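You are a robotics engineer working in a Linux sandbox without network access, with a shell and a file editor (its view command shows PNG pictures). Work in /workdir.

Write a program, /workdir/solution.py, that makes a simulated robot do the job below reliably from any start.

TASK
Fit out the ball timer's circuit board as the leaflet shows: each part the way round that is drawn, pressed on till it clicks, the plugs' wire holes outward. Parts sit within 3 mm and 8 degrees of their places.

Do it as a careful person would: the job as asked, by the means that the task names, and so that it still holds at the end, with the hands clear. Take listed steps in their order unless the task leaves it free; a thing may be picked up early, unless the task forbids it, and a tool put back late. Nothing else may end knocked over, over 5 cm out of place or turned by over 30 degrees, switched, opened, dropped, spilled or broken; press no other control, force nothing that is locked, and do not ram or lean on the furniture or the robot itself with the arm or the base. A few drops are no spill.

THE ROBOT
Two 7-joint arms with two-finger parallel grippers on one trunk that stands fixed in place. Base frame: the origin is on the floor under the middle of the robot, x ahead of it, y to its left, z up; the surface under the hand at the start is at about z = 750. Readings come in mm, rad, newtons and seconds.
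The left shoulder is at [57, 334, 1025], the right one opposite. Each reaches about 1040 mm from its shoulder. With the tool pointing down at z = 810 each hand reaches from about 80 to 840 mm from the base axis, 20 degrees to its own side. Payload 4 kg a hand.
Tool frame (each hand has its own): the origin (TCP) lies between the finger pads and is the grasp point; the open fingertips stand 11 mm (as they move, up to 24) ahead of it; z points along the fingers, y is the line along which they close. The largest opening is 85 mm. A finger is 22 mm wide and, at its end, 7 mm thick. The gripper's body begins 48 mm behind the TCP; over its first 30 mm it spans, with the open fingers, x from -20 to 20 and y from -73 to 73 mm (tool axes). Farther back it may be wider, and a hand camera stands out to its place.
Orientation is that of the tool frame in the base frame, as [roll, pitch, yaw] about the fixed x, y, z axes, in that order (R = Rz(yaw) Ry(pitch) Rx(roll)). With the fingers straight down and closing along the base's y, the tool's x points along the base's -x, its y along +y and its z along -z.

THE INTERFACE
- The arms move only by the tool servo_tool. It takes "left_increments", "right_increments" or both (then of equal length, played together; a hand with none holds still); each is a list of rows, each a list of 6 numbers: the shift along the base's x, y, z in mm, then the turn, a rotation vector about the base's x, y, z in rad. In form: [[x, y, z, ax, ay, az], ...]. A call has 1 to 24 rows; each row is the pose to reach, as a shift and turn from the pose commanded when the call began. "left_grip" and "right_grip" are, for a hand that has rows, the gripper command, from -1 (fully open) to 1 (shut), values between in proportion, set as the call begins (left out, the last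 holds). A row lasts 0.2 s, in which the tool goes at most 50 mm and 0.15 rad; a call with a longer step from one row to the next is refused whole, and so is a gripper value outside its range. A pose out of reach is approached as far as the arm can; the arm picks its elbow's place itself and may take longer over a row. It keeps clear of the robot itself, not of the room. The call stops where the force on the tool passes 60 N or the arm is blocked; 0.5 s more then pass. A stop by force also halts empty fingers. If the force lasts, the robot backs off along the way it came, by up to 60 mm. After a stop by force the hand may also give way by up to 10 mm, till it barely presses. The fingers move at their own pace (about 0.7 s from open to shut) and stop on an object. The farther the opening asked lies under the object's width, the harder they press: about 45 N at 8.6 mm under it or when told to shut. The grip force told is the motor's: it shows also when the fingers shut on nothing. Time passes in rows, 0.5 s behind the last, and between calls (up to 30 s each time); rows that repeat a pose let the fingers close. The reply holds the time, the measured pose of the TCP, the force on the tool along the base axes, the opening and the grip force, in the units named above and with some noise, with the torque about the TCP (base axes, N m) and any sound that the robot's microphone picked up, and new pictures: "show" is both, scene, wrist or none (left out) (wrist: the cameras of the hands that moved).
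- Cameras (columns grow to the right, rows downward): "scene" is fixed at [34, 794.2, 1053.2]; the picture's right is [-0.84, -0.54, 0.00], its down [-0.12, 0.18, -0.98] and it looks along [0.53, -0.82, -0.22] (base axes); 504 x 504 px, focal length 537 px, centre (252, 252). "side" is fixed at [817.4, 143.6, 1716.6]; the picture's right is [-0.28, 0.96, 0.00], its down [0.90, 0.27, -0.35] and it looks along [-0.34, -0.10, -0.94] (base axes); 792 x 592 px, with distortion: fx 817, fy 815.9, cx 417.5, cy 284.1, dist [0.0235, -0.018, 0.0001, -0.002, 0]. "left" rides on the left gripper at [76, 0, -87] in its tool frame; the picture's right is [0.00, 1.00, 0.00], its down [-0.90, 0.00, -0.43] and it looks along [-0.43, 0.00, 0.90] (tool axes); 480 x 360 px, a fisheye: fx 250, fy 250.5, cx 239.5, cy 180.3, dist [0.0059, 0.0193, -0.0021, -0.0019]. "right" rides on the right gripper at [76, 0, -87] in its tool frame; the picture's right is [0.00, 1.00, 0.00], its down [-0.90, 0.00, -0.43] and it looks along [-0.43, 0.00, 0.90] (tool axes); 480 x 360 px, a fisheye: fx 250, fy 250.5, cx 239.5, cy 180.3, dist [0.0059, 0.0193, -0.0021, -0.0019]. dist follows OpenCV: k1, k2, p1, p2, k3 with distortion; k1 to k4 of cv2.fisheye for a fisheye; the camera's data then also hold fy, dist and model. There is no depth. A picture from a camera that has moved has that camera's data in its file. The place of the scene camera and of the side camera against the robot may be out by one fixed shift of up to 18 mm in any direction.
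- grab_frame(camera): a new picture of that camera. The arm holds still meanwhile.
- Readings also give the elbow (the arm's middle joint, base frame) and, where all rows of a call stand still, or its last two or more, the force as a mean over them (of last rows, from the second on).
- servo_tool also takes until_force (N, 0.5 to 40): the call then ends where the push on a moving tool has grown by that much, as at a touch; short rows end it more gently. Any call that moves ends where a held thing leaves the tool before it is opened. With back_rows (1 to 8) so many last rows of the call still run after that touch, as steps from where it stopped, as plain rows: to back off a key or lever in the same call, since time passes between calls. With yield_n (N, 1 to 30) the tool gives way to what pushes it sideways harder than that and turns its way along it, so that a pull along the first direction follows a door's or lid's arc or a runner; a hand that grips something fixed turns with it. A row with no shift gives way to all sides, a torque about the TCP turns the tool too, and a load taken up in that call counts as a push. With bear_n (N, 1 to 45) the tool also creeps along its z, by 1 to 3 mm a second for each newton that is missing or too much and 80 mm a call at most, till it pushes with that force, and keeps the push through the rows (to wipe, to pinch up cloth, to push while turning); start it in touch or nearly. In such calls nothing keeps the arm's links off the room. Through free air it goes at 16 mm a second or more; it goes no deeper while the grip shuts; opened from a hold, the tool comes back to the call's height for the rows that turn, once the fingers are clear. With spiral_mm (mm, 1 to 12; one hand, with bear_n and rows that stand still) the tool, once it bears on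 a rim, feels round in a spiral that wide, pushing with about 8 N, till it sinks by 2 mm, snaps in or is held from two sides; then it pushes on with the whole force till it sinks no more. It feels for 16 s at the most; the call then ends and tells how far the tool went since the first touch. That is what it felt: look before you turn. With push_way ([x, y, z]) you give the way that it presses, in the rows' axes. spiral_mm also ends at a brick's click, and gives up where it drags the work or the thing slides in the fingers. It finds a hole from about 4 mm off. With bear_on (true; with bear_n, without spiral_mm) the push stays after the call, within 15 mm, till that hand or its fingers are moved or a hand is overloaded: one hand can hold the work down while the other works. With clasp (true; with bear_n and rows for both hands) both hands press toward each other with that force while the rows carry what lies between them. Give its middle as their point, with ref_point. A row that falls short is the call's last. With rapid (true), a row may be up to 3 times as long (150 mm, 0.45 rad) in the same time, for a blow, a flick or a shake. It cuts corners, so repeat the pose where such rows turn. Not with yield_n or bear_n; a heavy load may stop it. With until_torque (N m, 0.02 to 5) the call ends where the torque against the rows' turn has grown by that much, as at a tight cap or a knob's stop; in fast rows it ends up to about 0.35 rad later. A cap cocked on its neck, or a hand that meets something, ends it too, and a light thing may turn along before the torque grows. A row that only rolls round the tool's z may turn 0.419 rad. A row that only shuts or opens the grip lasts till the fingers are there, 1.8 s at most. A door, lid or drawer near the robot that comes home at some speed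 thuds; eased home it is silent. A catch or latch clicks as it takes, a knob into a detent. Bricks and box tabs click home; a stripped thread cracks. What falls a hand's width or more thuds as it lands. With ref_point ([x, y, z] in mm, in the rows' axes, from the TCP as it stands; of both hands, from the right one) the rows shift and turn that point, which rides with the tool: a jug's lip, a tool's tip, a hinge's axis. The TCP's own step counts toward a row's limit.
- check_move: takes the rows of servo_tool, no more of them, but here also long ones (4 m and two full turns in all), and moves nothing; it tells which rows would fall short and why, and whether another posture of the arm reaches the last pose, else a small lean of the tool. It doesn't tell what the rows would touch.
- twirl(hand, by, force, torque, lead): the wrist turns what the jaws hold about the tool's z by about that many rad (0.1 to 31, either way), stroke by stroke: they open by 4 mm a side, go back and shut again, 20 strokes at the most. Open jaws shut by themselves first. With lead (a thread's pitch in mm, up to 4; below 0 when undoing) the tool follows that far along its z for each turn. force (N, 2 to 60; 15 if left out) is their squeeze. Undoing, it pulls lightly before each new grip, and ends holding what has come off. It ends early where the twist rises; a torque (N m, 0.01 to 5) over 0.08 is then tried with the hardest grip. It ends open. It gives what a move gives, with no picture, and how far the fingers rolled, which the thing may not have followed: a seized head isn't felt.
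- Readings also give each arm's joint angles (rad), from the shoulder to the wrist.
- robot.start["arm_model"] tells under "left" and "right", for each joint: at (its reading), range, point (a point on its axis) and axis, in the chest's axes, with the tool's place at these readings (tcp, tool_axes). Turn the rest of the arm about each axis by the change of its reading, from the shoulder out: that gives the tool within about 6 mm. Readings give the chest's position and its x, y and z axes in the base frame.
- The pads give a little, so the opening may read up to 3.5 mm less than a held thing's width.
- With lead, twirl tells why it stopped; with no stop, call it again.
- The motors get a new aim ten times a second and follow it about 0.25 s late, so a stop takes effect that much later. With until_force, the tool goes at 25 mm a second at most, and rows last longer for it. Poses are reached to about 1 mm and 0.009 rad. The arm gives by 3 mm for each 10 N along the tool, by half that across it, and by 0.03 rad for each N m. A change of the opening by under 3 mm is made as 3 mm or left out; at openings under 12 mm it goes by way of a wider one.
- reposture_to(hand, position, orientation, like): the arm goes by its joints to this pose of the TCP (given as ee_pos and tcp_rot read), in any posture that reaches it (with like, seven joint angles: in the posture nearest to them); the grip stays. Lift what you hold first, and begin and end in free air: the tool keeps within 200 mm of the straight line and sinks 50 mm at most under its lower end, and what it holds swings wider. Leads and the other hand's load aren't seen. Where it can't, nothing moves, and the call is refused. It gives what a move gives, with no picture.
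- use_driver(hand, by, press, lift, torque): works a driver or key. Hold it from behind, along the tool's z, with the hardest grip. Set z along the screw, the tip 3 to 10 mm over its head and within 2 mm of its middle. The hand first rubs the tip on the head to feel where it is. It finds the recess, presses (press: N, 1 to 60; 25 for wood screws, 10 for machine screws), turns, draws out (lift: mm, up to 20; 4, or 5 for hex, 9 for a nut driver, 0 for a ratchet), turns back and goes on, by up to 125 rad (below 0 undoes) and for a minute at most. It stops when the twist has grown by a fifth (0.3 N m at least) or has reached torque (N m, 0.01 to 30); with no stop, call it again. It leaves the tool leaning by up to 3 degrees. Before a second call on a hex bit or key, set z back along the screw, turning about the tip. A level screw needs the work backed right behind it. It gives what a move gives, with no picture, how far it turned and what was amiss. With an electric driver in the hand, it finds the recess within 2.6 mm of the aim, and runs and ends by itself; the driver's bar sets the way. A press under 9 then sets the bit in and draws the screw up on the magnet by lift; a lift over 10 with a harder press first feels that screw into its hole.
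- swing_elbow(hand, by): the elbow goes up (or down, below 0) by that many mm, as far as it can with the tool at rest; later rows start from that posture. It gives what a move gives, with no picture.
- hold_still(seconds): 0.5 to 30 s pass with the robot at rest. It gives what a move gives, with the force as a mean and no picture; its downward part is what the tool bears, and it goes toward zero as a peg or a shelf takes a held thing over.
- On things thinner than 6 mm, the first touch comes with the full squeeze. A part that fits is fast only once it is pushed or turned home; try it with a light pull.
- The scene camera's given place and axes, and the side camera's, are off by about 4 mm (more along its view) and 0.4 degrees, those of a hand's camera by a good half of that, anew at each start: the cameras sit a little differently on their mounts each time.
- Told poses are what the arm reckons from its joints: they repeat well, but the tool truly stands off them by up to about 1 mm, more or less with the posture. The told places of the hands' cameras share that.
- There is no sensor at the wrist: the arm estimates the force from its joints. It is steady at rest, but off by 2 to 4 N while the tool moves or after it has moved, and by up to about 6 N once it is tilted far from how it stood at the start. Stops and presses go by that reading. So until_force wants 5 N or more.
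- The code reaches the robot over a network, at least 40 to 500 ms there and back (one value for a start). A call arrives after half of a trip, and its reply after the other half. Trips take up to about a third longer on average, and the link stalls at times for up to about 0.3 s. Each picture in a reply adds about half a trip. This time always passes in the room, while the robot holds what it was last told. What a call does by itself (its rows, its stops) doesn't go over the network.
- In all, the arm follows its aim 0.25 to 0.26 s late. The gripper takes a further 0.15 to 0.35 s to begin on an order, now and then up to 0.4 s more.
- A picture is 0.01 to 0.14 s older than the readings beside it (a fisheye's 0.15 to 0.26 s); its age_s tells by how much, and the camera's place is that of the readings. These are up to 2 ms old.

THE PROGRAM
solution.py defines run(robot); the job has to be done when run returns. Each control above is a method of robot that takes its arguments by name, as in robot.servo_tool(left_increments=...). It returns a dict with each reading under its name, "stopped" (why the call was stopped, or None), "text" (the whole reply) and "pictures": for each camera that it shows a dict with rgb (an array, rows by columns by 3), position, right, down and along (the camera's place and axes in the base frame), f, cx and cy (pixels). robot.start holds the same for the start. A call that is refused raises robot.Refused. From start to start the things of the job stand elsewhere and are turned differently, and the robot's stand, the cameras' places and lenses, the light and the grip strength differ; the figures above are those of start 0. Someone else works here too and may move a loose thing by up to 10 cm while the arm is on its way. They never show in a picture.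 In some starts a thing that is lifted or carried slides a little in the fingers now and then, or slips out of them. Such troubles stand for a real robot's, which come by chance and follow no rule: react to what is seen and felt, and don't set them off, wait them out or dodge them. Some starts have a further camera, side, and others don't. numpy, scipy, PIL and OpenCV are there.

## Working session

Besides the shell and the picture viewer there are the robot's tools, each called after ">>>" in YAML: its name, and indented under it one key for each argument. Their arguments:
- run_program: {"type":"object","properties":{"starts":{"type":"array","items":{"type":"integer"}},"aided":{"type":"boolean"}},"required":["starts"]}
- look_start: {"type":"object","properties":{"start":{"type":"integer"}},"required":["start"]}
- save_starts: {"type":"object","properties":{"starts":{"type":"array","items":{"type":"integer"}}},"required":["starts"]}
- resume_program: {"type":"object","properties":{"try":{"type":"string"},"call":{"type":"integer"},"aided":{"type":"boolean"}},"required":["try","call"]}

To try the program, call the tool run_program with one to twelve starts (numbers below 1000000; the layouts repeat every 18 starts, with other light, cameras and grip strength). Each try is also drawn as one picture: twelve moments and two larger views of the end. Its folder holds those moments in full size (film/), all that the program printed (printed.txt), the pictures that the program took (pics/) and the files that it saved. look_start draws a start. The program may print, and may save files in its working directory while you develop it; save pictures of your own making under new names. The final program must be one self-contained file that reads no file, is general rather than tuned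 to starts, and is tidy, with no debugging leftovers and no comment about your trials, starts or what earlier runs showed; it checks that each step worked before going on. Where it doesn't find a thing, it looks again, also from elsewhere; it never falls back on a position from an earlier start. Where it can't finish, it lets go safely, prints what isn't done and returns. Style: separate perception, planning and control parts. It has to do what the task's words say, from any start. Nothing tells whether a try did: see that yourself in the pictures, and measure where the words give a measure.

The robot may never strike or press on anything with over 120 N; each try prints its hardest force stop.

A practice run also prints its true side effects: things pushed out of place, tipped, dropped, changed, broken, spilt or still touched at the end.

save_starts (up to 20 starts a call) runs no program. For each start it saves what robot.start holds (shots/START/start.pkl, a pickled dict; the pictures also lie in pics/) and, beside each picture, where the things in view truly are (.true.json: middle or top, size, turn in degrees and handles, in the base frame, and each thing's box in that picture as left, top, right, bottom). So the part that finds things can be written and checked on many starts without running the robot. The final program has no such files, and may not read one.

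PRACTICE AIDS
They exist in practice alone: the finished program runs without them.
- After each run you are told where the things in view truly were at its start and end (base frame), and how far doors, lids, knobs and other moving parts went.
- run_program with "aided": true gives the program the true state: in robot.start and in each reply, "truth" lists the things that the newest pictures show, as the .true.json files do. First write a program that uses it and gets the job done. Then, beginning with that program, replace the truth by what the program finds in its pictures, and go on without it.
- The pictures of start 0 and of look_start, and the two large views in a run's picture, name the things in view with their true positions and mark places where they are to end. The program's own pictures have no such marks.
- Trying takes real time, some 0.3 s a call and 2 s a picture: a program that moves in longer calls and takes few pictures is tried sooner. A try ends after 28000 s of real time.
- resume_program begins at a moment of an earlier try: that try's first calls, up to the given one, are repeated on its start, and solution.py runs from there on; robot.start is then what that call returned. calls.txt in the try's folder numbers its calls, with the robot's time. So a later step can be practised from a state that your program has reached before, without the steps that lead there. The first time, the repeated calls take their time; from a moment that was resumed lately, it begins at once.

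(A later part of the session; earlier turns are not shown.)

>>> run_program:
  starts: [1008,1009,1010,1011,1012,1013,1014,1015,1016]

```text
start 1008: the program ran to its end; ended at 1010 s after 476 calls; force stops 0; side effects: none; picture: runs/026_start1008/film.png
truly, at the start (base frame, mm): display module middle [688.0, 306.0, 765.0], turned 96.0 degrees; controller module middle [674.0, -167.0, 764.0], turned -12.0 degrees; relay middle [475.0, 122.0, 765.0], turned 175.0 degrees; relay middle [496.0, -212.0, 765.0], turned 3.0 degrees; red lamp middle [486.0, 75.0, 763.0], turned 31.0 degrees; green lamp middle [532.0, 187.0, 763.0], turned -94.0 degrees; buzzer middle [563.0, 263.0, 763.0], turned 162.0 degrees; speed knob middle [506.0, 17.0, 765.0], turned -92.0 degrees; yellow button cap middle [579.0, 413.0, 755.0], turned 38.0 degrees; white button cap middle [492.0, 219.0, 762.0], turned -159.0 degrees; terminal plug middle [510.0, 101.0, 764.0], turned -83.0 degrees; terminal plug middle [652.0, -254.0, 764.0], turned 42.0 degrees; grey work board middle [590.0, 60.0, 753.0], turned -90.0 degrees; timer circuit board middle [640.0, 60.0, 770.0], turned -90.0 degrees
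truly, at the end (base frame, mm): display module middle [676.0, 112.0, 786.0], turned -90.0 degrees; controller module middle [638.0, 112.0, 784.0], turned -90.0 degrees; relay middle [640.0, 20.0, 785.0], turned -90.0 degrees; relay middle [676.0, 20.0, 785.0], turned -90.0 degrees; red lamp middle [676.0, 58.0, 787.0], turned 47.0 degrees; green lamp middle [640.0, 58.0, 787.0], turned 106.0 degrees; buzzer middle [603.0, 18.0, 783.0], turned 159.0 degrees; speed knob middle [603.0, 58.0, 786.0], turned 74.0 degrees; yellow button cap middle [603.0, 130.0, 782.0], turned 90.0 degrees; white button cap middle [603.0, 96.0, 782.0], turned 0.0 degrees; terminal plug middle [628.0, -18.0, 784.0], turned -90.0 degrees; terminal plug middle [670.0, -18.0, 785.0], turned -89.0 degrees
truly, parts that move: fn key slides from 0 (shut) to 2 (open) mm: -0 at the start, -0 to -0 on the way, -0 at the end; alt key slides from 0 (shut) to 2 (open) mm: -0 at the start, -0 to -0 on the way, -0 at the end; left shift key slides from 0 (shut) to 2 (open) mm: -0 at the start, -0 to -0 on the way, -0 at the end; space key slides from 0 (shut) to 2 (open) mm: -0 at the start, -0 to -0 on the way, -0 at the end; ctrl key slides from 0 (shut) to 2 (open) mm: -0 at the start, -0 to -0 on the way, -0 at the end; carrying handle turns from 0 (shut) to 90 (open) degrees: 0 at the start, 0 to 0 on the way, 0 at the end; F key slides from 0 (shut) to 2 (open) mm: -0 at the start, -0 to -0 on the way, -0 at the end; Y key slides from 0 (shut) to 2 (open) mm: -0 at the start, -0 to -0 on the way, -0 at the end
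All parts are fitted.

start 1009: the program ran to its end; ended at 1031 s after 500 calls; force stops 0; side effects: none; picture: runs/026_start1009/film.png
truly, at the start (base frame, mm): display module middle [634.0, 262.0, 763.0], turned 23.0 degrees; controller module middle [597.0, -319.0, 764.0], turned 14.0 degrees; relay middle [547.0, -368.0, 765.0], turned 96.0 degrees; relay middle [596.0, -195.0, 765.0], turned 30.0 degrees; red lamp middle [647.0, 194.0, 763.0], turned -4.0 degrees; green lamp middle [555.0, -406.0, 763.0], turned 14.0 degrees; buzzer middle [588.0, -123.0, 763.0], turned -124.0 degrees; speed knob middle [547.0, 146.0, 765.0], turned 88.0 degrees; yellow button cap middle [607.0, -245.0, 762.0], turned 52.0 degrees; white button cap middle [605.0, -25.0, 762.0], turned 58.0 degrees; terminal plug middle [624.0, -278.0, 764.0], turned -51.0 degrees; terminal plug middle [746.0, -263.0, 764.0], turned 130.0 degrees; grey work board middle [640.0, -90.0, 753.0], turned -90.0 degrees; timer circuit board middle [690.0, -90.0, 770.0], turned -90.0 degrees
truly, at the end (base frame, mm): display module middle [726.0, -38.0, 786.0], turned -90.0 degrees; controller module middle [688.0, -38.0, 785.0], turned -90.0 degrees; relay middle [690.0, -130.0, 785.0], turned -90.0 degrees; relay middle [726.0, -130.0, 785.0], turned -90.0 degrees; red lamp middle [726.0, -92.0, 787.0], turned -24.0 degrees; green lamp middle [690.0, -92.0, 787.0], turned -139.0 degrees; buzzer middle [653.0, -132.0, 783.0], turned 16.0 degrees; speed knob middle [653.0, -92.0, 786.0], turned -157.0 degrees; yellow button cap middle [653.0, -20.0, 782.0], turned 90.0 degrees; white button cap middle [653.0, -54.0, 782.0], turned -90.0 degrees; terminal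 plug middle [720.0, -168.0, 784.0], turned -91.0 degrees; terminal plug middle [678.0, -168.0, 784.0], turned -90.0 degrees; cardboard sheet middle [620.0, 632.0, 751.0], turned -82.0 degrees
truly, parts that move: ctrl key slides from 0 (shut) to 2 (open) mm: -0 at the start, -0 to -0 on the way, -0 at the end; fn key slides from 0 (shut) to 2 (open) mm: -0 at the start, -0 to -0 on the way, -0 at the end; alt key slides from 0 (shut) to 2 (open) mm: -0 at the start, -0 to -0 on the way, -0 at the end; left shift key slides from 0 (shut) to 2 (open) mm: -0 at the start, -0 to -0 on the way, -0 at the end; carrying handle turns from 0 (shut) to 90 (open) degrees: 0 at the start, 0 to 0 on the way, 0 at the end
All parts are fitted.

start 1010: the program ran to its end; ended at 1216 s after 582 calls; force stops 0; side effects: none; picture: runs/026_start1010/film.png
truly, at the start (base frame, mm): display module middle [622.0, 140.0, 765.0], turned -25.0 degrees; controller module middle [572.0, -179.0, 764.0], turned 37.0 degrees; relay middle [731.0, -371.0, 765.0], turned -26.0 degrees; relay middle [539.0, -117.0, 765.0], turned -51.0 degrees; red lamp middle [570.0, -135.0, 763.0], turned -99.0 degrees; green lamp middle [578.0, -251.0, 763.0], turned -34.0 degrees; buzzer middle [727.0, 66.0, 763.0], turned -24.0 degrees; speed knob middle [557.0, 152.0, 765.0], turned 141.0 degrees; yellow button cap middle [640.0, 45.0, 762.0], turned 35.0 degrees; white button cap middle [751.0, 216.0, 756.0], turned 156.0 degrees; terminal plug middle [546.0, -367.0, 764.0], turned -43.0 degrees; terminal plug middle [656.0, -356.0, 764.0], turned 19.0 degrees; grey work board middle [640.0, -140.0, 753.0], turned -90.0 degrees; timer circuit board middle [690.0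, -140.0, 770.0], turned -90.0 degrees; ball timer leaflet middle [872.0, -170.0, 883.0], turned -90.0 degrees
truly, at the end (base frame, mm): display module middle [726.0, -88.0, 786.0], turned -90.0 degrees; controller module middle [688.0, -87.0, 784.0], turned -90.0 degrees; relay middle [726.0, -180.0, 785.0], turned -90.0 degrees; relay middle [690.0, -180.0, 785.0], turned -90.0 degrees; red lamp middle [726.0, -142.0, 787.0], turned -63.0 degrees; green lamp middle [690.0, -142.0, 787.0], turned -156.0 degrees; buzzer middle [653.0, -182.0, 783.0], turned 18.0 degrees; speed knob middle [653.0, -142.0, 786.0], turned 123.0 degrees; yellow button cap middle [653.0, -70.0, 782.0], turned -90.0 degrees; white button cap middle [653.0, -104.0, 782.0], turned 90.0 degrees; terminal plug middle [678.0, -218.0, 784.0], turned -90.0 degrees; terminal plug middle [720.0, -218.0, 784.0], turned -90.0 degrees; cardboard sheet middle [620.0, 582.0, 751.0], turned -82.0 degrees
truly, parts that move: ctrl key slides from 0 (shut) to 2 (open) mm: -0 at the start, -0 to -0 on the way, -0 at the end; fn key slides from 0 (shut) to 2 (open) mm: -0 at the start, -0 to -0 on the way, -0 at the end; alt key slides from 0 (shut) to 2 (open) mm: -0 at the start, -0 to -0 on the way, -0 at the end; left shift key slides from 0 (shut) to 2 (open) mm: -0 at the start, -0 to -0 on the way, -0 at the end; carrying handle turns from 0 (shut) to 90 (open) degrees: 0 at the start, 0 to 0 on the way, 0 at the end; space key slides from 0 (shut) to 2 (open) mm: -0 at the start, -0 to -0 on the way, -0 at the end; left arrow key slides from 0 (shut) to 2 (open) mm: -0 at the start, -0 to -0 on the way, -0 at the end
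All parts are fitted.

start 1011: the program ran to its end; ended at 1290 s after 535 calls; force stops 0; side effects: none; picture: runs/026_start1011/film.png
truly, at the start (base frame, mm): display module middle [748.0, 374.0, 765.0], turned -70.0 degrees; controller module middle [711.0, -166.0, 764.0], turned 1.0 degrees; relay middle [673.0, 129.0, 765.0], turned -32.0 degrees; relay middle [700.0, -248.0, 765.0], turned -174.0 degrees; red lamp middle [704.0, 307.0, 763.0], turned 7.0 degrees; green lamp middle [659.0, -201.0, 763.0], turned 16.0 degrees; buzzer middle [617.0, 320.0, 763.0], turned 43.0 degrees; speed knob middle [690.0, 396.0, 765.0], turned 158.0 degrees; yellow button cap middle [618.0, 272.0, 762.0], turned 108.0 degrees; white button cap middle [792.0, 288.0, 762.0], turned 139.0 degrees; terminal plug middle [746.0, -294.0, 757.0], turned 145.0 degrees; terminal plug middle [640.0, -24.0, 764.0], turned 124.0 degrees; grey work board middle [740.0, 60.0, 753.0], turned -90.0 degrees
truly, at the end (base frame, mm): display module middle [826.0, 112.0, 786.0], turned -90.0 degrees; controller module middle [788.0, 112.0, 785.0], turned -90.0 degrees; relay middle [826.0, 20.0, 785.0], turned -90.0 degrees; relay middle [790.0, 20.0, 785.0], turned -91.0 degrees; red lamp middle [826.0, 58.0, 787.0], turned -140.0 degrees; green lamp middle [790.0, 58.0, 787.0], turned -106.0 degrees; buzzer middle [753.0, 18.0, 783.0], turned 106.0 degrees; speed knob middle [753.0, 58.0, 786.0], turned -83.0 degrees; yellow button cap middle [753.0, 130.0, 782.0], turned -180.0 degrees; white button cap middle [753.0, 96.0, 782.0], turned -180.0 degrees; terminal plug middle [778.0, -18.0, 784.0], turned -90.0 degrees; terminal plug middle [820.0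, -18.0, 784.0], turned -90.0 degrees
truly, parts that move: ctrl key slides from 0 (shut) to 2 (open) mm: -0 at the start, -0 to -0 on the way, -0 at the end; fn key slides from 0 (shut) to 2 (open) mm: -0 at the start, -0 to -0 on the way, -0 at the end; alt key slides from 0 (shut) to 2 (open) mm: -0 at the start, -0 to -0 on the way, -0 at the end; left shift key slides from 0 (shut) to 2 (open) mm: -0 at the start, -0 to -0 on the way, -0 at the end; carrying handle turns from 0 (shut) to 90 (open) degrees: 0 at the start, 0 to 0 on the way, 0 at the end; space key slides from 0 (shut) to 2 (open) mm: -0 at the start, -0 to -0 on the way, -0 at the end
All parts are fitted.

start 1012: the program ran to its end; ended at 1170 s after 579 calls; force stops 0; side effects: none; picture: runs/026_start1012/film.png
truly, at the start (base frame, mm): display module middle [540.0, 134.0, 765.0], turned 9.0 degrees; controller module middle [523.0, -274.0, 764.0], turned 102.0 degrees; relay middle [661.0, -208.0, 765.0], turned 28.0 degrees; relay middle [551.0, -85.0, 765.0], turned -27.0 degrees; red lamp middle [532.0, 240.0, 763.0], turned 0.0 degrees; green lamp middle [571.0, -299.0, 763.0], turned -31.0 degrees; buzzer middle [647.0, 326.0, 763.0], turned 11.0 degrees; speed knob middle [699.0, 360.0, 758.0], turned 136.0 degrees; yellow button cap middle [752.0, 286.0, 762.0], turned 101.0 degrees; white button cap middle [597.0, 318.0, 762.0], turned 2.0 degrees; terminal plug middle [680.0, -130.0, 764.0], turned -174.0 degrees; terminal plug middle [584.0, -149.0, 764.0], turned 94.0 degrees; grey work board middle [640.0, 10.0, 753.0], turned -90.0 degrees; ctrl key middle [865.0, 490.0, 854.0], slid to -0.0 (shut 0.0, open 2.0); timer circuit board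 middle [690.0, 10.0, 770.0], turned -90.0 degrees; fn key middle [877.0, 473.0, 854.0], slid to -0.0 (shut 0.0, open 2.0)
truly, at the end (base frame, mm): display module middle [726.0, 62.0, 786.0], turned -90.0 degrees; controller module middle [688.0, 62.0, 784.0], turned -90.0 degrees; relay middle [726.0, -30.0, 785.0], turned -90.0 degrees; relay middle [690.0, -30.0, 785.0], turned -90.0 degrees; red lamp middle [726.0, 8.0, 787.0], turned -65.0 degrees; green lamp middle [690.0, 8.0, 787.0], turned -73.0 degrees; buzzer middle [653.0, -32.0, 783.0], turned 133.0 degrees; speed knob middle [699.0, 360.0, 758.0], turned 136.0 degrees; yellow button cap middle [653.0, 80.0, 782.0], turned -1.0 degrees; white button cap middle [653.0, 46.0, 782.0], turned -90.0 degrees; terminal plug middle [678.0, -68.0, 784.0], turned -90.0 degrees; terminal plug middle [720.0, -68.0, 784.0], turned -90.0 degrees
truly, parts that move: ctrl key slides from 0 (shut) to 2 (open) mm: -0 at the start, -0 to -0 on the way, -0 at the end; fn key slides from 0 (shut) to 2 (open) mm: -0 at the start, -0 to -0 on the way, -0 at the end; alt key slides from 0 (shut) to 2 (open) mm: -0 at the start, -0 to -0 on the way, -0 at the end; left shift key slides from 0 (shut) to 2 (open) mm: -0 at the start, -0 to -0 on the way, -0 at the end; carrying handle turns from 0 (shut) to 90 (open) degrees: 0 at the start, 0 to 0 on the way, 0 at the end; space key slides from 0 (shut) to 2 (open) mm: -0 at the start, -0 to -0 on the way, -0 at the end; left arrow key slides from 0 (shut) to 2 (open) mm: -0 at the start, -0 to -0 on the way, -0 at the end; up arrow key slides from 0 (shut) to 2 (open) mm: -0 at the start, -0 to -0 on the way, -0 at the end
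Not done: the speed knob at SPEED.

start 1013: the program ran to its end; ended at 1045 s after 463 calls; force stops 0; side effects: none; picture: runs/026_start1013/film.png
truly, at the start (base frame, mm): display module middle [605.0, 299.0, 765.0], turned -27.0 degrees; controller module middle [632.0, -183.0, 764.0], turned 83.0 degrees; relay middle [701.0, -142.0, 765.0], turned -75.0 degrees; relay middle [646.0, -1.0, 765.0], turned -1.0 degrees; red lamp middle [713.0, 285.0, 763.0], turned -16.0 degrees; green lamp middle [771.0, -339.0, 756.0], turned -81.0 degrees; buzzer middle [619.0, 54.0, 763.0], turned -153.0 degrees; speed knob middle [640.0, 239.0, 765.0], turned 61.0 degrees; yellow button cap middle [603.0, 137.0, 762.0], turned -94.0 degrees; white button cap middle [664.0, 162.0, 762.0], turned 72.0 degrees; terminal plug middle [569.0, -213.0, 764.0], turned -25.0 degrees; terminal plug middle [599.0, -47.0, 764.0], turned -158.0 degrees; grey work board middle [690.0, 10.0, 753.0], turned -90.0 degrees; timer circuit board middle [740.0, 10.0, 770.0], turned -90.0 degrees
truly, at the end (base frame, mm): display module middle [776.0, 62.0, 786.0], turned -90.0 degrees; controller module middle [738.0, 62.0, 784.0], turned -90.0 degrees; relay middle [740.0, -30.0, 785.0], turned -90.0 degrees; relay middle [776.0, -30.0, 785.0], turned -90.0 degrees; red lamp middle [776.0, 8.0, 787.0], turned -108.0 degrees; green lamp middle [740.0, 8.0, 787.0], turned -110.0 degrees; buzzer middle [703.0, -32.0, 783.0], turned -13.0 degrees; speed knob middle [703.0, 8.0, 786.0], turned 164.0 degrees; yellow button cap middle [703.0, 80.0, 782.0], turned 90.0 degrees; white button cap middle [703.0, 46.0, 782.0], turned 0.0 degrees; terminal plug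 middle [728.0, -68.0, 785.0], turned -90.0 degrees; terminal plug middle [770.0, -68.0, 784.0], turned -90.0 degrees
truly, parts that move: fn key slides from 0 (shut) to 2 (open) mm: -0 at the start, -0 to -0 on the way, -0 at the end; alt key slides from 0 (shut) to 2 (open) mm: -0 at the start, -0 to -0 on the way, -0 at the end; left shift key slides from 0 (shut) to 2 (open) mm: -0 at the start, -0 to -0 on the way, -0 at the end; space key slides from 0 (shut) to 2 (open) mm: -0 at the start, -0 to -0 on the way, -0 at the end; ctrl key slides from 0 (shut) to 2 (open) mm: -0 at the start, -0 to -0 on the way, -0 at the end; carrying handle turns from 0 (shut) to 90 (open) degrees: 0 at the start, 0 to 0 on the way, 0 at the end; Z key slides from 0 (shut) to 2 (open) mm: -0 at the start, -0 to -0 on the way, -0 at the end
All parts are fitted.

start 1014: the program ran to its end; ended at 907 s after 445 calls; force stops 0; side effects: none; picture: runs/026_start1014/film.png
truly, at the start (base frame, mm): display module middle [520.0, 333.0, 765.0], turned -121.0 degrees; controller module middle [550.0, -277.0, 764.0], turned 114.0 degrees; relay middle [630.0, -193.0, 765.0], turned 122.0 degrees; relay middle [552.0, -6.0, 765.0], turned -70.0 degrees; red lamp middle [502.0, 380.0, 763.0], turned 32.0 degrees; green lamp middle [599.0, -295.0, 760.0], turned -99.0 degrees; buzzer middle [611.0, 189.0, 763.0], turned 86.0 degrees; speed knob middle [571.0, 337.0, 765.0], turned -97.0 degrees; yellow button cap middle [619.0, 250.0, 762.0], turned -69.0 degrees; white button cap middle [470.0, 23.0, 762.0], turned -24.0 degrees; terminal plug middle [485.0, -100.0, 764.0], turned 124.0 degrees; terminal plug middle [555.0, 32.0, 764.0], turned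 9.0 degrees; grey work board middle [590.0, 60.0, 753.0], turned -90.0 degrees; timer circuit board middle [640.0, 60.0, 770.0], turned -90.0 degrees; ball timer leaflet middle [822.0, 30.0, 883.0], turned -90.0 degrees; craft stick middle [745.0, -350.0, 751.0], turned -78.0 degrees
truly, at the end (base frame, mm): display module middle [676.0, 112.0, 786.0], turned -90.0 degrees; controller module middle [638.0, 112.0, 785.0], turned -90.0 degrees; relay middle [640.0, 20.0, 785.0], turned -90.0 degrees; relay middle [676.0, 20.0, 785.0], turned -90.0 degrees; red lamp middle [676.0, 58.0, 787.0], turned -113.0 degrees; green lamp middle [640.0, 58.0, 787.0], turned -118.0 degrees; buzzer middle [603.0, 18.0, 783.0], turned 41.0 degrees; speed knob middle [603.0, 58.0, 786.0], turned -177.0 degrees; yellow button cap middle [603.0, 130.0, 782.0], turned -90.0 degrees; white button cap middle [603.0, 96.0, 782.0], turned 180.0 degrees; terminal plug middle [628.0, -18.0, 784.0], turned -90.0 degrees; terminal plug middle [670.0, -18.0, 785.0], turned -91.0 degrees
truly, parts that move: alt key slides from 0 (shut) to 2 (open) mm: -0 at the start, -0 to -0 on the way, -0 at the end; space key slides from 0 (shut) to 2 (open) mm: -0 at the start, -0 to -0 on the way, -0 at the end; C key slides from 0 (shut) to 2 (open) mm: -0 at the start, -0 to -0 on the way, -0 at the end; carrying handle turns from 0 (shut) to 90 (open) degrees: 0 at the start, 0 to 0 on the way, 0 at the end; ctrl key slides from 0 (shut) to 2 (open) mm: -0 at the start, -0 to -0 on the way, -0 at the end; fn key slides from 0 (shut) to 2 (open) mm: -0 at the start, -0 to -0 on the way, -0 at the end; left shift key slides from 0 (shut) to 2 (open) mm: -0 at the start, -0 to -0 on the way, -0 at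 the end; Z key slides from 0 (shut) to 2 (open) mm: -0 at the start, -0 to -0 on the way, -0 at the end
All parts are fitted.

start 1015: the program ran to its end; ended at 1134 s after 481 calls; force stops 0; side effects: none; picture: runs/026_start1015/film.png
truly, at the start (base frame, mm): display module middle [560.0, 279.0, 765.0], turned -84.0 degrees; controller module middle [619.0, -281.0, 764.0], turned 116.0 degrees; relay middle [479.0, -191.0, 765.0], turned 6.0 degrees; relay middle [520.0, -302.0, 765.0], turned -94.0 degrees; red lamp middle [704.0, 173.0, 763.0], turned 5.0 degrees; green lamp middle [540.0, -393.0, 756.0], turned -6.0 degrees; buzzer middle [601.0, -178.0, 763.0], turned -5.0 degrees; speed knob middle [668.0, 222.0, 765.0], turned -14.0 degrees; yellow button cap middle [546.0, 62.0, 762.0], turned 78.0 degrees; white button cap middle [623.0, 315.0, 755.0], turned -114.0 degrees; terminal plug middle [671.0, -334.0, 764.0], turned 158.0 degrees; terminal plug middle [670.0, -300.0, 764.0], turned 72.0 degrees; grey work board middle [590.0, -40.0, 753.0], turned -90.0 degrees; timer circuit board middle [640.0, -40.0, 770.0], turned -90.0 degrees; alt key middle [839.0, 406.0, 854.0], slid to -0.0 (shut 0.0, open 2.0); fn key middle [827.0, 423.0, 854.0], slid to -0.0 (shut 0.0, open 2.0)
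truly, at the end (base frame, mm): display module middle [676.0, 12.0, 786.0], turned -90.0 degrees; controller module middle [638.0, 13.0, 784.0], turned -90.0 degrees; relay middle [640.0, -80.0, 785.0], turned -90.0 degrees; relay middle [676.0, -80.0, 785.0], turned -90.0 degrees; red lamp middle [676.0, -42.0, 787.0], turned 49.0 degrees; green lamp middle [640.0, -42.0, 787.0], turned 41.0 degrees; buzzer middle [603.0, -82.0, 783.0], turned -89.0 degrees; speed knob middle [603.0, -42.0, 786.0], turned -103.0 degrees; yellow button cap middle [603.0, 30.0, 782.0], turned 0.0 degrees; white button cap middle [603.0, -4.0, 782.0], turned 90.0 degrees; terminal plug middle [670.0, -118.0, 784.0], turned -91.0 degrees; terminal plug middle [628.0, -118.0, 784.0], turned -90.0 degrees; cardboard sheet middle [570.0, 682.0, 751.0], turned -82.0 degrees
truly, parts that move: alt key slides from 0 (shut) to 2 (open) mm: -0 at the start, -0 to -0 on the way, -0 at the end; fn key slides from 0 (shut) to 2 (open) mm: -0 at the start, -0 to -0 on the way, -0 at the end; ctrl key slides from 0 (shut) to 2 (open) mm: -0 at the start, -0 to -0 on the way, -0 at the end; left shift key slides from 0 (shut) to 2 (open) mm: -0 at the start, -0 to -0 on the way, -0 at the end; carrying handle turns from 0 (shut) to 90 (open) degrees: 0 at the start, 0 to 0 on the way, 0 at the end; space key slides from 0 (shut) to 2 (open) mm: -0 at the start, -0 to -0 on the way, -0 at the end; left arrow key slides from 0 (shut) to 2 (open) mm: -0 at the start, -0 to -0 on the way, -0 at the end
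All parts are fitted.

start 1016: the program ran to its end; ended at 1254 s after 559 calls; force stops 0; side effects: none; picture: runs/026_start1016/film.png
truly, at the start (base frame, mm): display module middle [735.0, 78.0, 765.0], turned 55.0 degrees; controller module middle [640.0, -401.0, 764.0], turned 101.0 degrees; relay middle [672.0, -165.0, 765.0], turned -101.0 degrees; relay middle [696.0, -98.0, 765.0], turned -30.0 degrees; red lamp middle [732.0, 282.0, 756.0], turned -17.0 degrees; green lamp middle [684.0, -247.0, 763.0], turned 6.0 degrees; buzzer middle [788.0, 277.0, 756.0], turned 63.0 degrees; speed knob middle [650.0, 32.0, 765.0], turned -100.0 degrees; yellow button cap middle [654.0, -121.0, 762.0], turned 28.0 degrees; white button cap middle [678.0, 223.0, 762.0], turned -154.0 degrees; terminal plug middle [709.0, -410.0, 764.0], turned 96.0 degrees; terminal plug middle [762.0, -401.0, 764.0], turned -109.0 degrees; grey work board middle [740.0, -90.0, 753.0], turned -90.0 degrees; timer circuit board middle [790.0, -90.0, 770.0], turned -90.0 degrees
truly, at the end (base frame, mm): display module middle [826.0, -38.0, 786.0], turned -90.0 degrees; controller module middle [788.0, -38.0, 784.0], turned -91.0 degrees; relay middle [790.0, -130.0, 785.0], turned -90.0 degrees; relay middle [826.0, -130.0, 785.0], turned -91.0 degrees; red lamp middle [826.0, -92.0, 787.0], turned 155.0 degrees; green lamp middle [790.0, -92.0, 787.0], turned 179.0 degrees; buzzer middle [753.0, -132.0, 783.0], turned -2.0 degrees; speed knob middle [753.0, -92.0, 786.0], turned -10.0 degrees; yellow button cap middle [753.0, -20.0, 782.0], turned -91.0 degrees; white button cap middle [753.0, -54.0, 782.0], turned -90.0 degrees; terminal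 plug middle [778.0, -168.0, 784.0], turned -90.0 degrees; terminal plug middle [820.0, -168.0, 784.0], turned -90.0 degrees
truly, parts that move: ctrl key slides from 0 (shut) to 2 (open) mm: -0 at the start, -0 to -0 on the way, -0 at the end; fn key slides from 0 (shut) to 2 (open) mm: -0 at the start, -0 to -0 on the way, -0 at the end; alt key slides from 0 (shut) to 2 (open) mm: -0 at the start, -0 to -0 on the way, -0 at the end; left shift key slides from 0 (shut) to 2 (open) mm: -0 at the start, -0 to -0 on the way, -0 at the end; carrying handle turns from 0 (shut) to 90 (open) degrees: 0 at the start, 0 to 0 on the way, 0 at the end
All parts are fitted.
```

```bash
cd /workdir; ls; ls runs | tail -30; ls runs/026_start1012; ls runs/026_start1012/pics | head -50; cat runs/026_start1012/printed.txt
```

```text
dev
pics
runs
shots
solution.py
start0
021_start28
022_start42
022_start43
022_start47
022_start52
023_start49
023_start50
023_start51
023_start53
024_start54
024_start55
024_start57
024_start58
025_start56
025_start59
025_start62
025_start63
025_start64
025_start66
025_start69
025_start71
026_start1008
026_start1009
026_start1010
026_start1011
026_start1012
026_start1013
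026_start1014
026_start1015
026_start1016
calls.txt
film
film.png
pics
printed.txt
solution.py
000_left.json
000_left.png
000_right.json
000_right.png
000_scene.json
000_scene.png
000_side.json
000_side.png
012_right.json
012_right.png
015_right.json
015_right.png
017_right.json
017_right.png
022_right.json
022_right.png
026_left.json
026_left.png
029_left.json
029_left.png
031_left.json
031_left.png
035_left.json
035_left.png
038_left.json
038_left.png
042_left.json
042_left.png
046_left.json
046_left.png
050_left.json
050_left.png
060_left.json
060_left.png
078_right.json
078_right.png
085_right.json
085_right.png
090_right.json
090_right.png
099_right.json
099_right.png
113_right.json
113_right.png
117_right.json
117_right.png
120_right.json
120_right.png
129_right.json
129_right.png
Not done: the speed knob at SPEED.
```

```bash
cd /workdir/dev; wc -l *.py; cat mk.sh; cat bench.py
```

```text
   256 bench.py
    52 c1.py
    20 cam.py
    99 camera.py
   188 control.py
     3 data.py
    15 e1.py
    24 e2.py
    22 e3.py
    29 e4.py
    15 e5.py
    15 e6.py
    12 e7.py
    25 e8.py
    45 exp1.py
    23 exp2.py
    46 fitboard.py
    45 geom.py
    61 hand.py
    15 head.py
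   248 job.py
    67 kin.py
    35 lib.py
   107 log.py
   201 match.py
   124 outline.py
   167 parts.py
   296 plan.py
    14 sheet.py
    11 swivel.py
    23 x2.py
    24 x3.py
    54 xlib.py
  2381 total
#!/bin/bash
# mk.sh [final]
cd /workdir/dev
python3 - "$1" <<'PY'
import sys
read=lambda n: open(n+'.py').read().strip()
bar='# '+'-'*118
sections=[('Models: geometry, the robot, the parts and the board (mm and rad, in the base frame unless told otherwise)','geom hand kin parts'),
 ('Perception: what the hand cameras show of the board and the parts','camera outline match bench'),
 ('Planning: grips, moves, viewpoints and routes; nothing here moves the robot','plan'),
 ('Control: the arms, their grippers and their cameras','control'),
 ('The job: the steps in their order, their checks and what follows a mishap','job')]
s=read('head')+'\n'
for title,names in sections:
    s+=f'\n\n{bar}\n# {title}\n{bar}\n\n'+'\n\n\n'.join(map(read,names.split()))+'\n'
if sys.argv[1]!='final': s+=open('log.py').read()
open('../solution.py','w').write(s); compile(s,'s','exec'); print(len(s.splitlines()),'lines')
PY
@dataclass(eq=False)
class Block:
    """A box, or a cylinder about its z."""

    pose: Pose
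    half: np.ndarray
    round: bool = False

    @property
    def top(self):
        return self.pose.p[2] + self.half[2]

    def distance(self, points):
        local = np.abs((points - self.pose.p) @ self.pose.R)
        if self.round:
            local[..., 0], local[..., 1] = np.hypot(local[..., 0], local[..., 1]), 0
        beyond = local - self.half
        return np.linalg.norm(np.maximum(beyond, 0), axis=-1) + np.minimum(beyond.max(axis=-1), 0)


def block_of(part, margin=0.0):
    return Block(part.pose, part.kind.size / 2 + margin, part.kind.round)


def slab(frame, x, y, top, size):
    """A box with the middle of its top at a point of a frame."""
    return Block(frame @ Pose(UPRIGHT, np.array([x, y, top - size[2] / 2])), np.array(size) / 2)


def distances(points, blocks):
    return np.min([block.distance(points) for block in blocks], axis=0)


def clearance(points, blocks):
    return distances(points, blocks).min() if blocks else np.inf


class Bench:
    """What is known of the work place: the mat, the board, the loose parts and the filled sockets.

    `frame` is the board's first pose, which tells where the mat and the leaflet are; `board` follows its shifts."""

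    PARTS_AREA = (-480, 480), (-188, 88)

    def __init__(self, board):
        self.frame, self.board, self.loose, self.filled, self.failed_picks = board, board, [], [], []

    def seat(self, socket):
        """The pose of a part that is home in its socket."""
        return self.board @ Pose(UPRIGHT, np.array([socket.x, socket.y, SEAT_HEIGHT + socket.kind.size[2] / 2]))

    @property
    def mat(self):
        return slab(self.frame, 0, MAT_OFFSET, -PCB_OVER_MAT, (*MAT_SIZE, 100))

    @property
    def base(self):
        return slab(self.board, 0, 0, 0, (*BASE_SIZE, 100))

    @property
    def table(self):
        return slab(self.frame, 0, 213, -PCB_OVER_MAT - MAT_OVER_TABLE, (2000, 800, 100))

    @property
    def leaflet(self):
        """The frame of the leaflet's sloping face, at the middle of its foot."""
        return self.frame @ Pose(turn(X, np.arctan(1.5)), np.array([0, 83, -PCB_OVER_MAT - MAT_OVER_TABLE]))

    def grounds(self):
        return [self.table, self.mat, self.base]

    def seated(self):
        return [block_of(Part(socket.kind, self.seat(socket))) for socket in self.filled]

    def fittings(self):
        """What stands on the board: the seated parts, and the feet and pins of the empty sockets."""
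        return self.seated() + [slab(self.board, socket.x, socket.y, top, (*(share * socket.kind.size[:2]), top))
                                for socket in SOCKETS if socket not in self.filled
                                for share, top in ((0.95, SEAT_HEIGHT), (0.5, PIN_HEIGHT))]

    def faces(self, eye):
        """The (corners, paint) that the board and what is fixed on it show to an eye, the farthest first."""
        leaflet = self.board.inverse().apply(self.leaflet.apply(raised(oblong(600, 100, 0, 62), 0)))
        plates = [(leaflet, "any"), *on_top("pale", -PCB_OVER_MAT, oblong(*BASE_SIZE)),
                  *on_top("pale", -8, oblong(*BASE_SIZE)), *on_top("pcb", 0, oblong(*PCB_SIZE))]
        flat = [(dashes(corners, 4)[:, :3], paint) for corners, paint in plates]
        for paint, scale, heights in (("white", 1, [0]), ("black", 0.9, [0, SEAT_HEIGHT]), ("pins", 0.3, [6])):
            flat += [(raised(socket.outline * scale + [socket.x, socket.y], z), paint)
                     for socket in SOCKETS for z in heights]
        faces = [(self.board.apply(corners), paint) for corners, paint in flat]
        for socket in sorted(self.filled, key=lambda socket: -np.linalg.norm(self.seat(socket).p - eye)):
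            seat, kind = self.seat(socket), socket.kind
            faces += [(seat.apply(corners), paint) for (corners, paint, _), normal in zip(kind.faces, kind.normals)
                      if (seat.inverse().apply(eye) - corners[0]) @ normal > 0]
        return faces

    def prepare(self, view):
        """Tells a picture what is known of its light and its background."""
        view.balance(self.mat_points())
        view.expect(self.faces(view.camera.p))
        return view

    def obstacles(self, but=None):
        """The blocks that a hand has to keep off, with the leaflet as a slope and what stands behind it as one box."""
        leaflet = slab(self.leaflet, 0, 361, 0, (2000, 722, 300))
        clutter = slab(self.frame, 0, 325, 100, (2000, 400, 200))
        loose = [block_of(part, 1.5) for part in self.likely_parts() if part is not but]
        return [leaflet, clutter] + self.fittings() + loose

    def floor(self, point):
        """The height of the table, the mat or the board under a point."""
        under = np.r_[point[:2], self.table.top - 25]
        return max([block.top for block in self.grounds() if block.distance(under) < 0], default=self.table.top)

    def on_board(self, point):
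        return self.floor(point) > self.mat.top

    def places(self, near, reach, drop):
        """Where, near a point, the middle of a part can be that reaches `drop` below its middle."""
        flat = grid(near * [1, 1, 0], reach, max(0.5, reach / 20))
        floors = {self.floor(point) for point in near + raised(circle(15), 0)}
        fittings = [block for block in self.fittings() if block.distance(np.r_[near[:2], self.base.top]) < reach + 12]
        floors |= {round(block.top) for block in fittings} | {self.base.top + 6 for _ in fittings}
        places = np.vstack([flat + Z * (floor + drop) for floor in floors])
        room = distances(places, self.grounds() + fittings)
        return places[room >= min(4, room.max())]

    def wanted(self, kind):
        """How many sockets still wait for a part of a kind."""
        return sum(socket.kind is kind and socket not in self.filled for socket in SOCKETS)

    def ranked(self, kind):
        return sorted((part for part in self.loose if part.kind is kind), key=lambda part: -part.quality)

    def candidates(self, kind):
        """The parts of a kind in the order to take them: one that lies on the board is in the way, and goes first."""
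        free = [part for part in self.ranked(kind) if not part.stuck]
        return sorted(free, key=lambda part: not (part.quality > CLEAR and self.on_board(part.pose.p)))

    def likely_parts(self):
        """The loose parts that are taken for real: the plain finds, and the best of each kind that is still wanted."""
        return [part for kind in KINDS for rank, part in enumerate(self.ranked(kind))
                if rank < self.wanted(kind) or part.quality > 0.45]

    def follow_board(self, views, rise, hiding=()):
        """Takes the board's pose from these pictures; False where they don't show it about where it was."""
        board, share = fit_board(self.board, views, self.seated() + list(hiding), rise)
        if share > 0.55:
            self.board = board
        return share > 0.55

    def update(self, views, area, fallen=()):
        """Replaces what is known of the loose parts beside the board, in an area, by what these pictures show.

        `fallen` holds the (match, kind) of parts that were found on the board."""
        def unseen(part):
            place = part.pose.p
            return not nearest_views(views, place) or self.on_board(place) or not self.within(place, area, -4)

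        matches = sorted([*matches_by_colour(self, views, area), *fallen], key=lambda entry: entry[0], reverse=True)
        found = [Part(kind, match.pose, match.share) for match, kind in matches if self.within(match.pose.p, area)]
        self.loose = apart(found + [part for part in self.loose if unseen(part)])

    def within(self, point, area, margin=0.0):
        local = self.frame.inverse().apply(point)
        return all(low - margin < value < high + margin for value, (low, high) in zip(local, area))

    def area_round(self, point, reach):
        return [np.clip([value - reach, value + reach], *limits)
                for value, limits in zip(self.frame.inverse().apply(point), self.PARTS_AREA)]

    def mat_points(self):
        points = self.mat.pose.apply(lattice(np.linspace(-330, 330, 45), np.linspace(-118, 118, 18), [50]))
        return points[self.base.distance(points) > 15]


def plan_view(views, plane, xs, ys, pitch):
    """The colours on a plane, each place taken from the nearest picture that shows it, with the places."""
    columns, rows = np.meshgrid(np.arange(*xs, pitch), np.arange(*ys, pitch))
    points = plane.apply(np.dstack([columns, rows, 0 * rows]))
    light, nearest = np.ones(points.shape, np.float32), np.full(rows.shape, np.inf)
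    for view in views:
        pixels, distance = view.project(points), np.linalg.norm(points - view.camera.p, axis=-1)
        better = (sample(view.clear, pixels) > 0.99) & (distance < nearest)
        light[better], nearest[better] = (sample(view.rgb, pixels) / view.grey)[better], distance[better]
    return light, points


def find_board(view, height):
    """The board in a picture, as the green oblong whose lines fit best, with the share of these that fit."""
    plane = Pose(UPRIGHT, np.r_[view.camera.p[:2], height])
    light, points = plan_view([view], plane, (-400, 500), (-500, 500), 2.0)
    green = (light[..., 1] > 1.25 * light[..., 0]) & (light[..., 1] > 1.1 * light[..., 2])
    green = cv2.morphologyEx(green.astype(np.uint8), cv2.MORPH_CLOSE, np.ones((5, 5)))
    green = cv2.morphologyEx(green, cv2.MORPH_OPEN, np.ones((3, 3)))
    fits = [(plane, 0.0)]
    for contour in cv2.findContours(green, cv2.RETR_EXTERNAL, cv2.CHAIN_APPROX_NONE)[0]:
        corners = cv2.boxPoints(cv2.minAreaRect(points[contour[:, 0, 1], contour[:, 0, 0], :2].astype(np.float32)))
        sides = sorted([corners[1] - corners[0], corners[2] - corners[1]], key=np.linalg.norm, reverse=True)
        if np.abs(np.linalg.norm(sides, axis=1) / PCB_SIZE - 1).max() < 0.25:
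            for yaw in np.arctan2(*sides[0][::-1]) + np.array([0, np.pi]):
                guess = Pose(turn(Z, yaw), np.r_[corners.mean(axis=0), height])
                fits.append(fit_board(guess, [view], [], 8))
    return max(fits, key=lambda fit: fit[1])


def spots(image, points):
    """Where a map stands out over a part's size against every side, the clearest first."""
    smooth = cv2.GaussianBlur(image, (0, 0), 3.5)
    contrast = smooth - cv2.morphologyEx(smooth, cv2.MORPH_OPEN, cv2.getStructuringElement(cv2.MORPH_ELLIPSE, (31, 31)))
    ridges = [cv2.morphologyEx(smooth, cv2.MORPH_OPEN, np.ones(shape)) for shape in ((1, 61), (61, 1))]
    contrast = cv2.GaussianBlur(np.minimum(contrast, smooth - np.maximum(*ridges)), (0, 0), 2)
    peaks = (contrast >= cv2.dilate(contrast, np.ones((15, 15)))) & (contrast > 0.3)
    return points[peaks][np.argsort(-contrast[peaks])]


def match_spot(bench, views, kind, spot, reach):
    """The best way for a part to lie near a spot, by the two nearest pictures; None where none shows the spot."""
    patches = [Patch(view, spot, kind, reach + 8) for view in nearest_views(views, spot)]
    if not patches:
        return None
    on_board = bench.base.distance(spot) < 10
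    peaks = resting_matches(patches if on_board else patches[:1], bench, reach, 3.5 / kind.radius, kind.rests[:3])
    slack = 1 if on_board else 3
    return max(polish(patches, peak.pose.R, grid(peak.pose.p, slack, 1, (X, Y, Z)), [Z], [3]) for peak in peaks[:3])


def matches_by_colour(bench, views, area):
    """The (match, kind) at each spot beside the board that has the colour of a part that is still wanted."""
    light, points = plan_view(views, bench.frame.shifted(-Z * 8), *np.add(area, (-30, 30)), 1.0)
    maps, _ = colour_maps(light, 1.0)
    beside_board = (bench.base.distance(points) > 4).astype(np.float32)
    for kind in filter(bench.wanted, KINDS):
        showing = np.max([maps[colour] for colour in kind.colours], axis=0) * beside_board
        for spot in [spot for spot in spots(showing, points) if bench.within(spot, area, 6)][:7]:
            match = match_spot(bench, views, kind, spot, kind.radius if kind.radius > 20 else 8)
            if match and match.share > 0.1:
                yield match, kind


def matches_on_board(bench, views, area, kind, bar):
    """The (match, kind) of the likeliest places for a part that fell on the board, as far as they pass a bar."""
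    tiles = bench.board.apply(lattice(np.arange(-90, 91, 30), np.arange(-45, 46, 30), [9]))
    matches = [match_spot(bench, views, kind, tile, 16) for tile in tiles if bench.within(tile, area, 15)]
    matches = [match for match in matches
               if match and match.share > bar and bench.base.distance(match.pose.p - 40 * Z) < 4]
    return [(match, kind) for match in sorted(matches)[-4:]]


def apart(parts):
    """The parts that don't overlap one that is listed before them."""
    kept = []
    for part in parts:
        if all(block_of(other).distance(part.pose.p) > 4 for other in kept):
            kept.append(part)
    return kept
```

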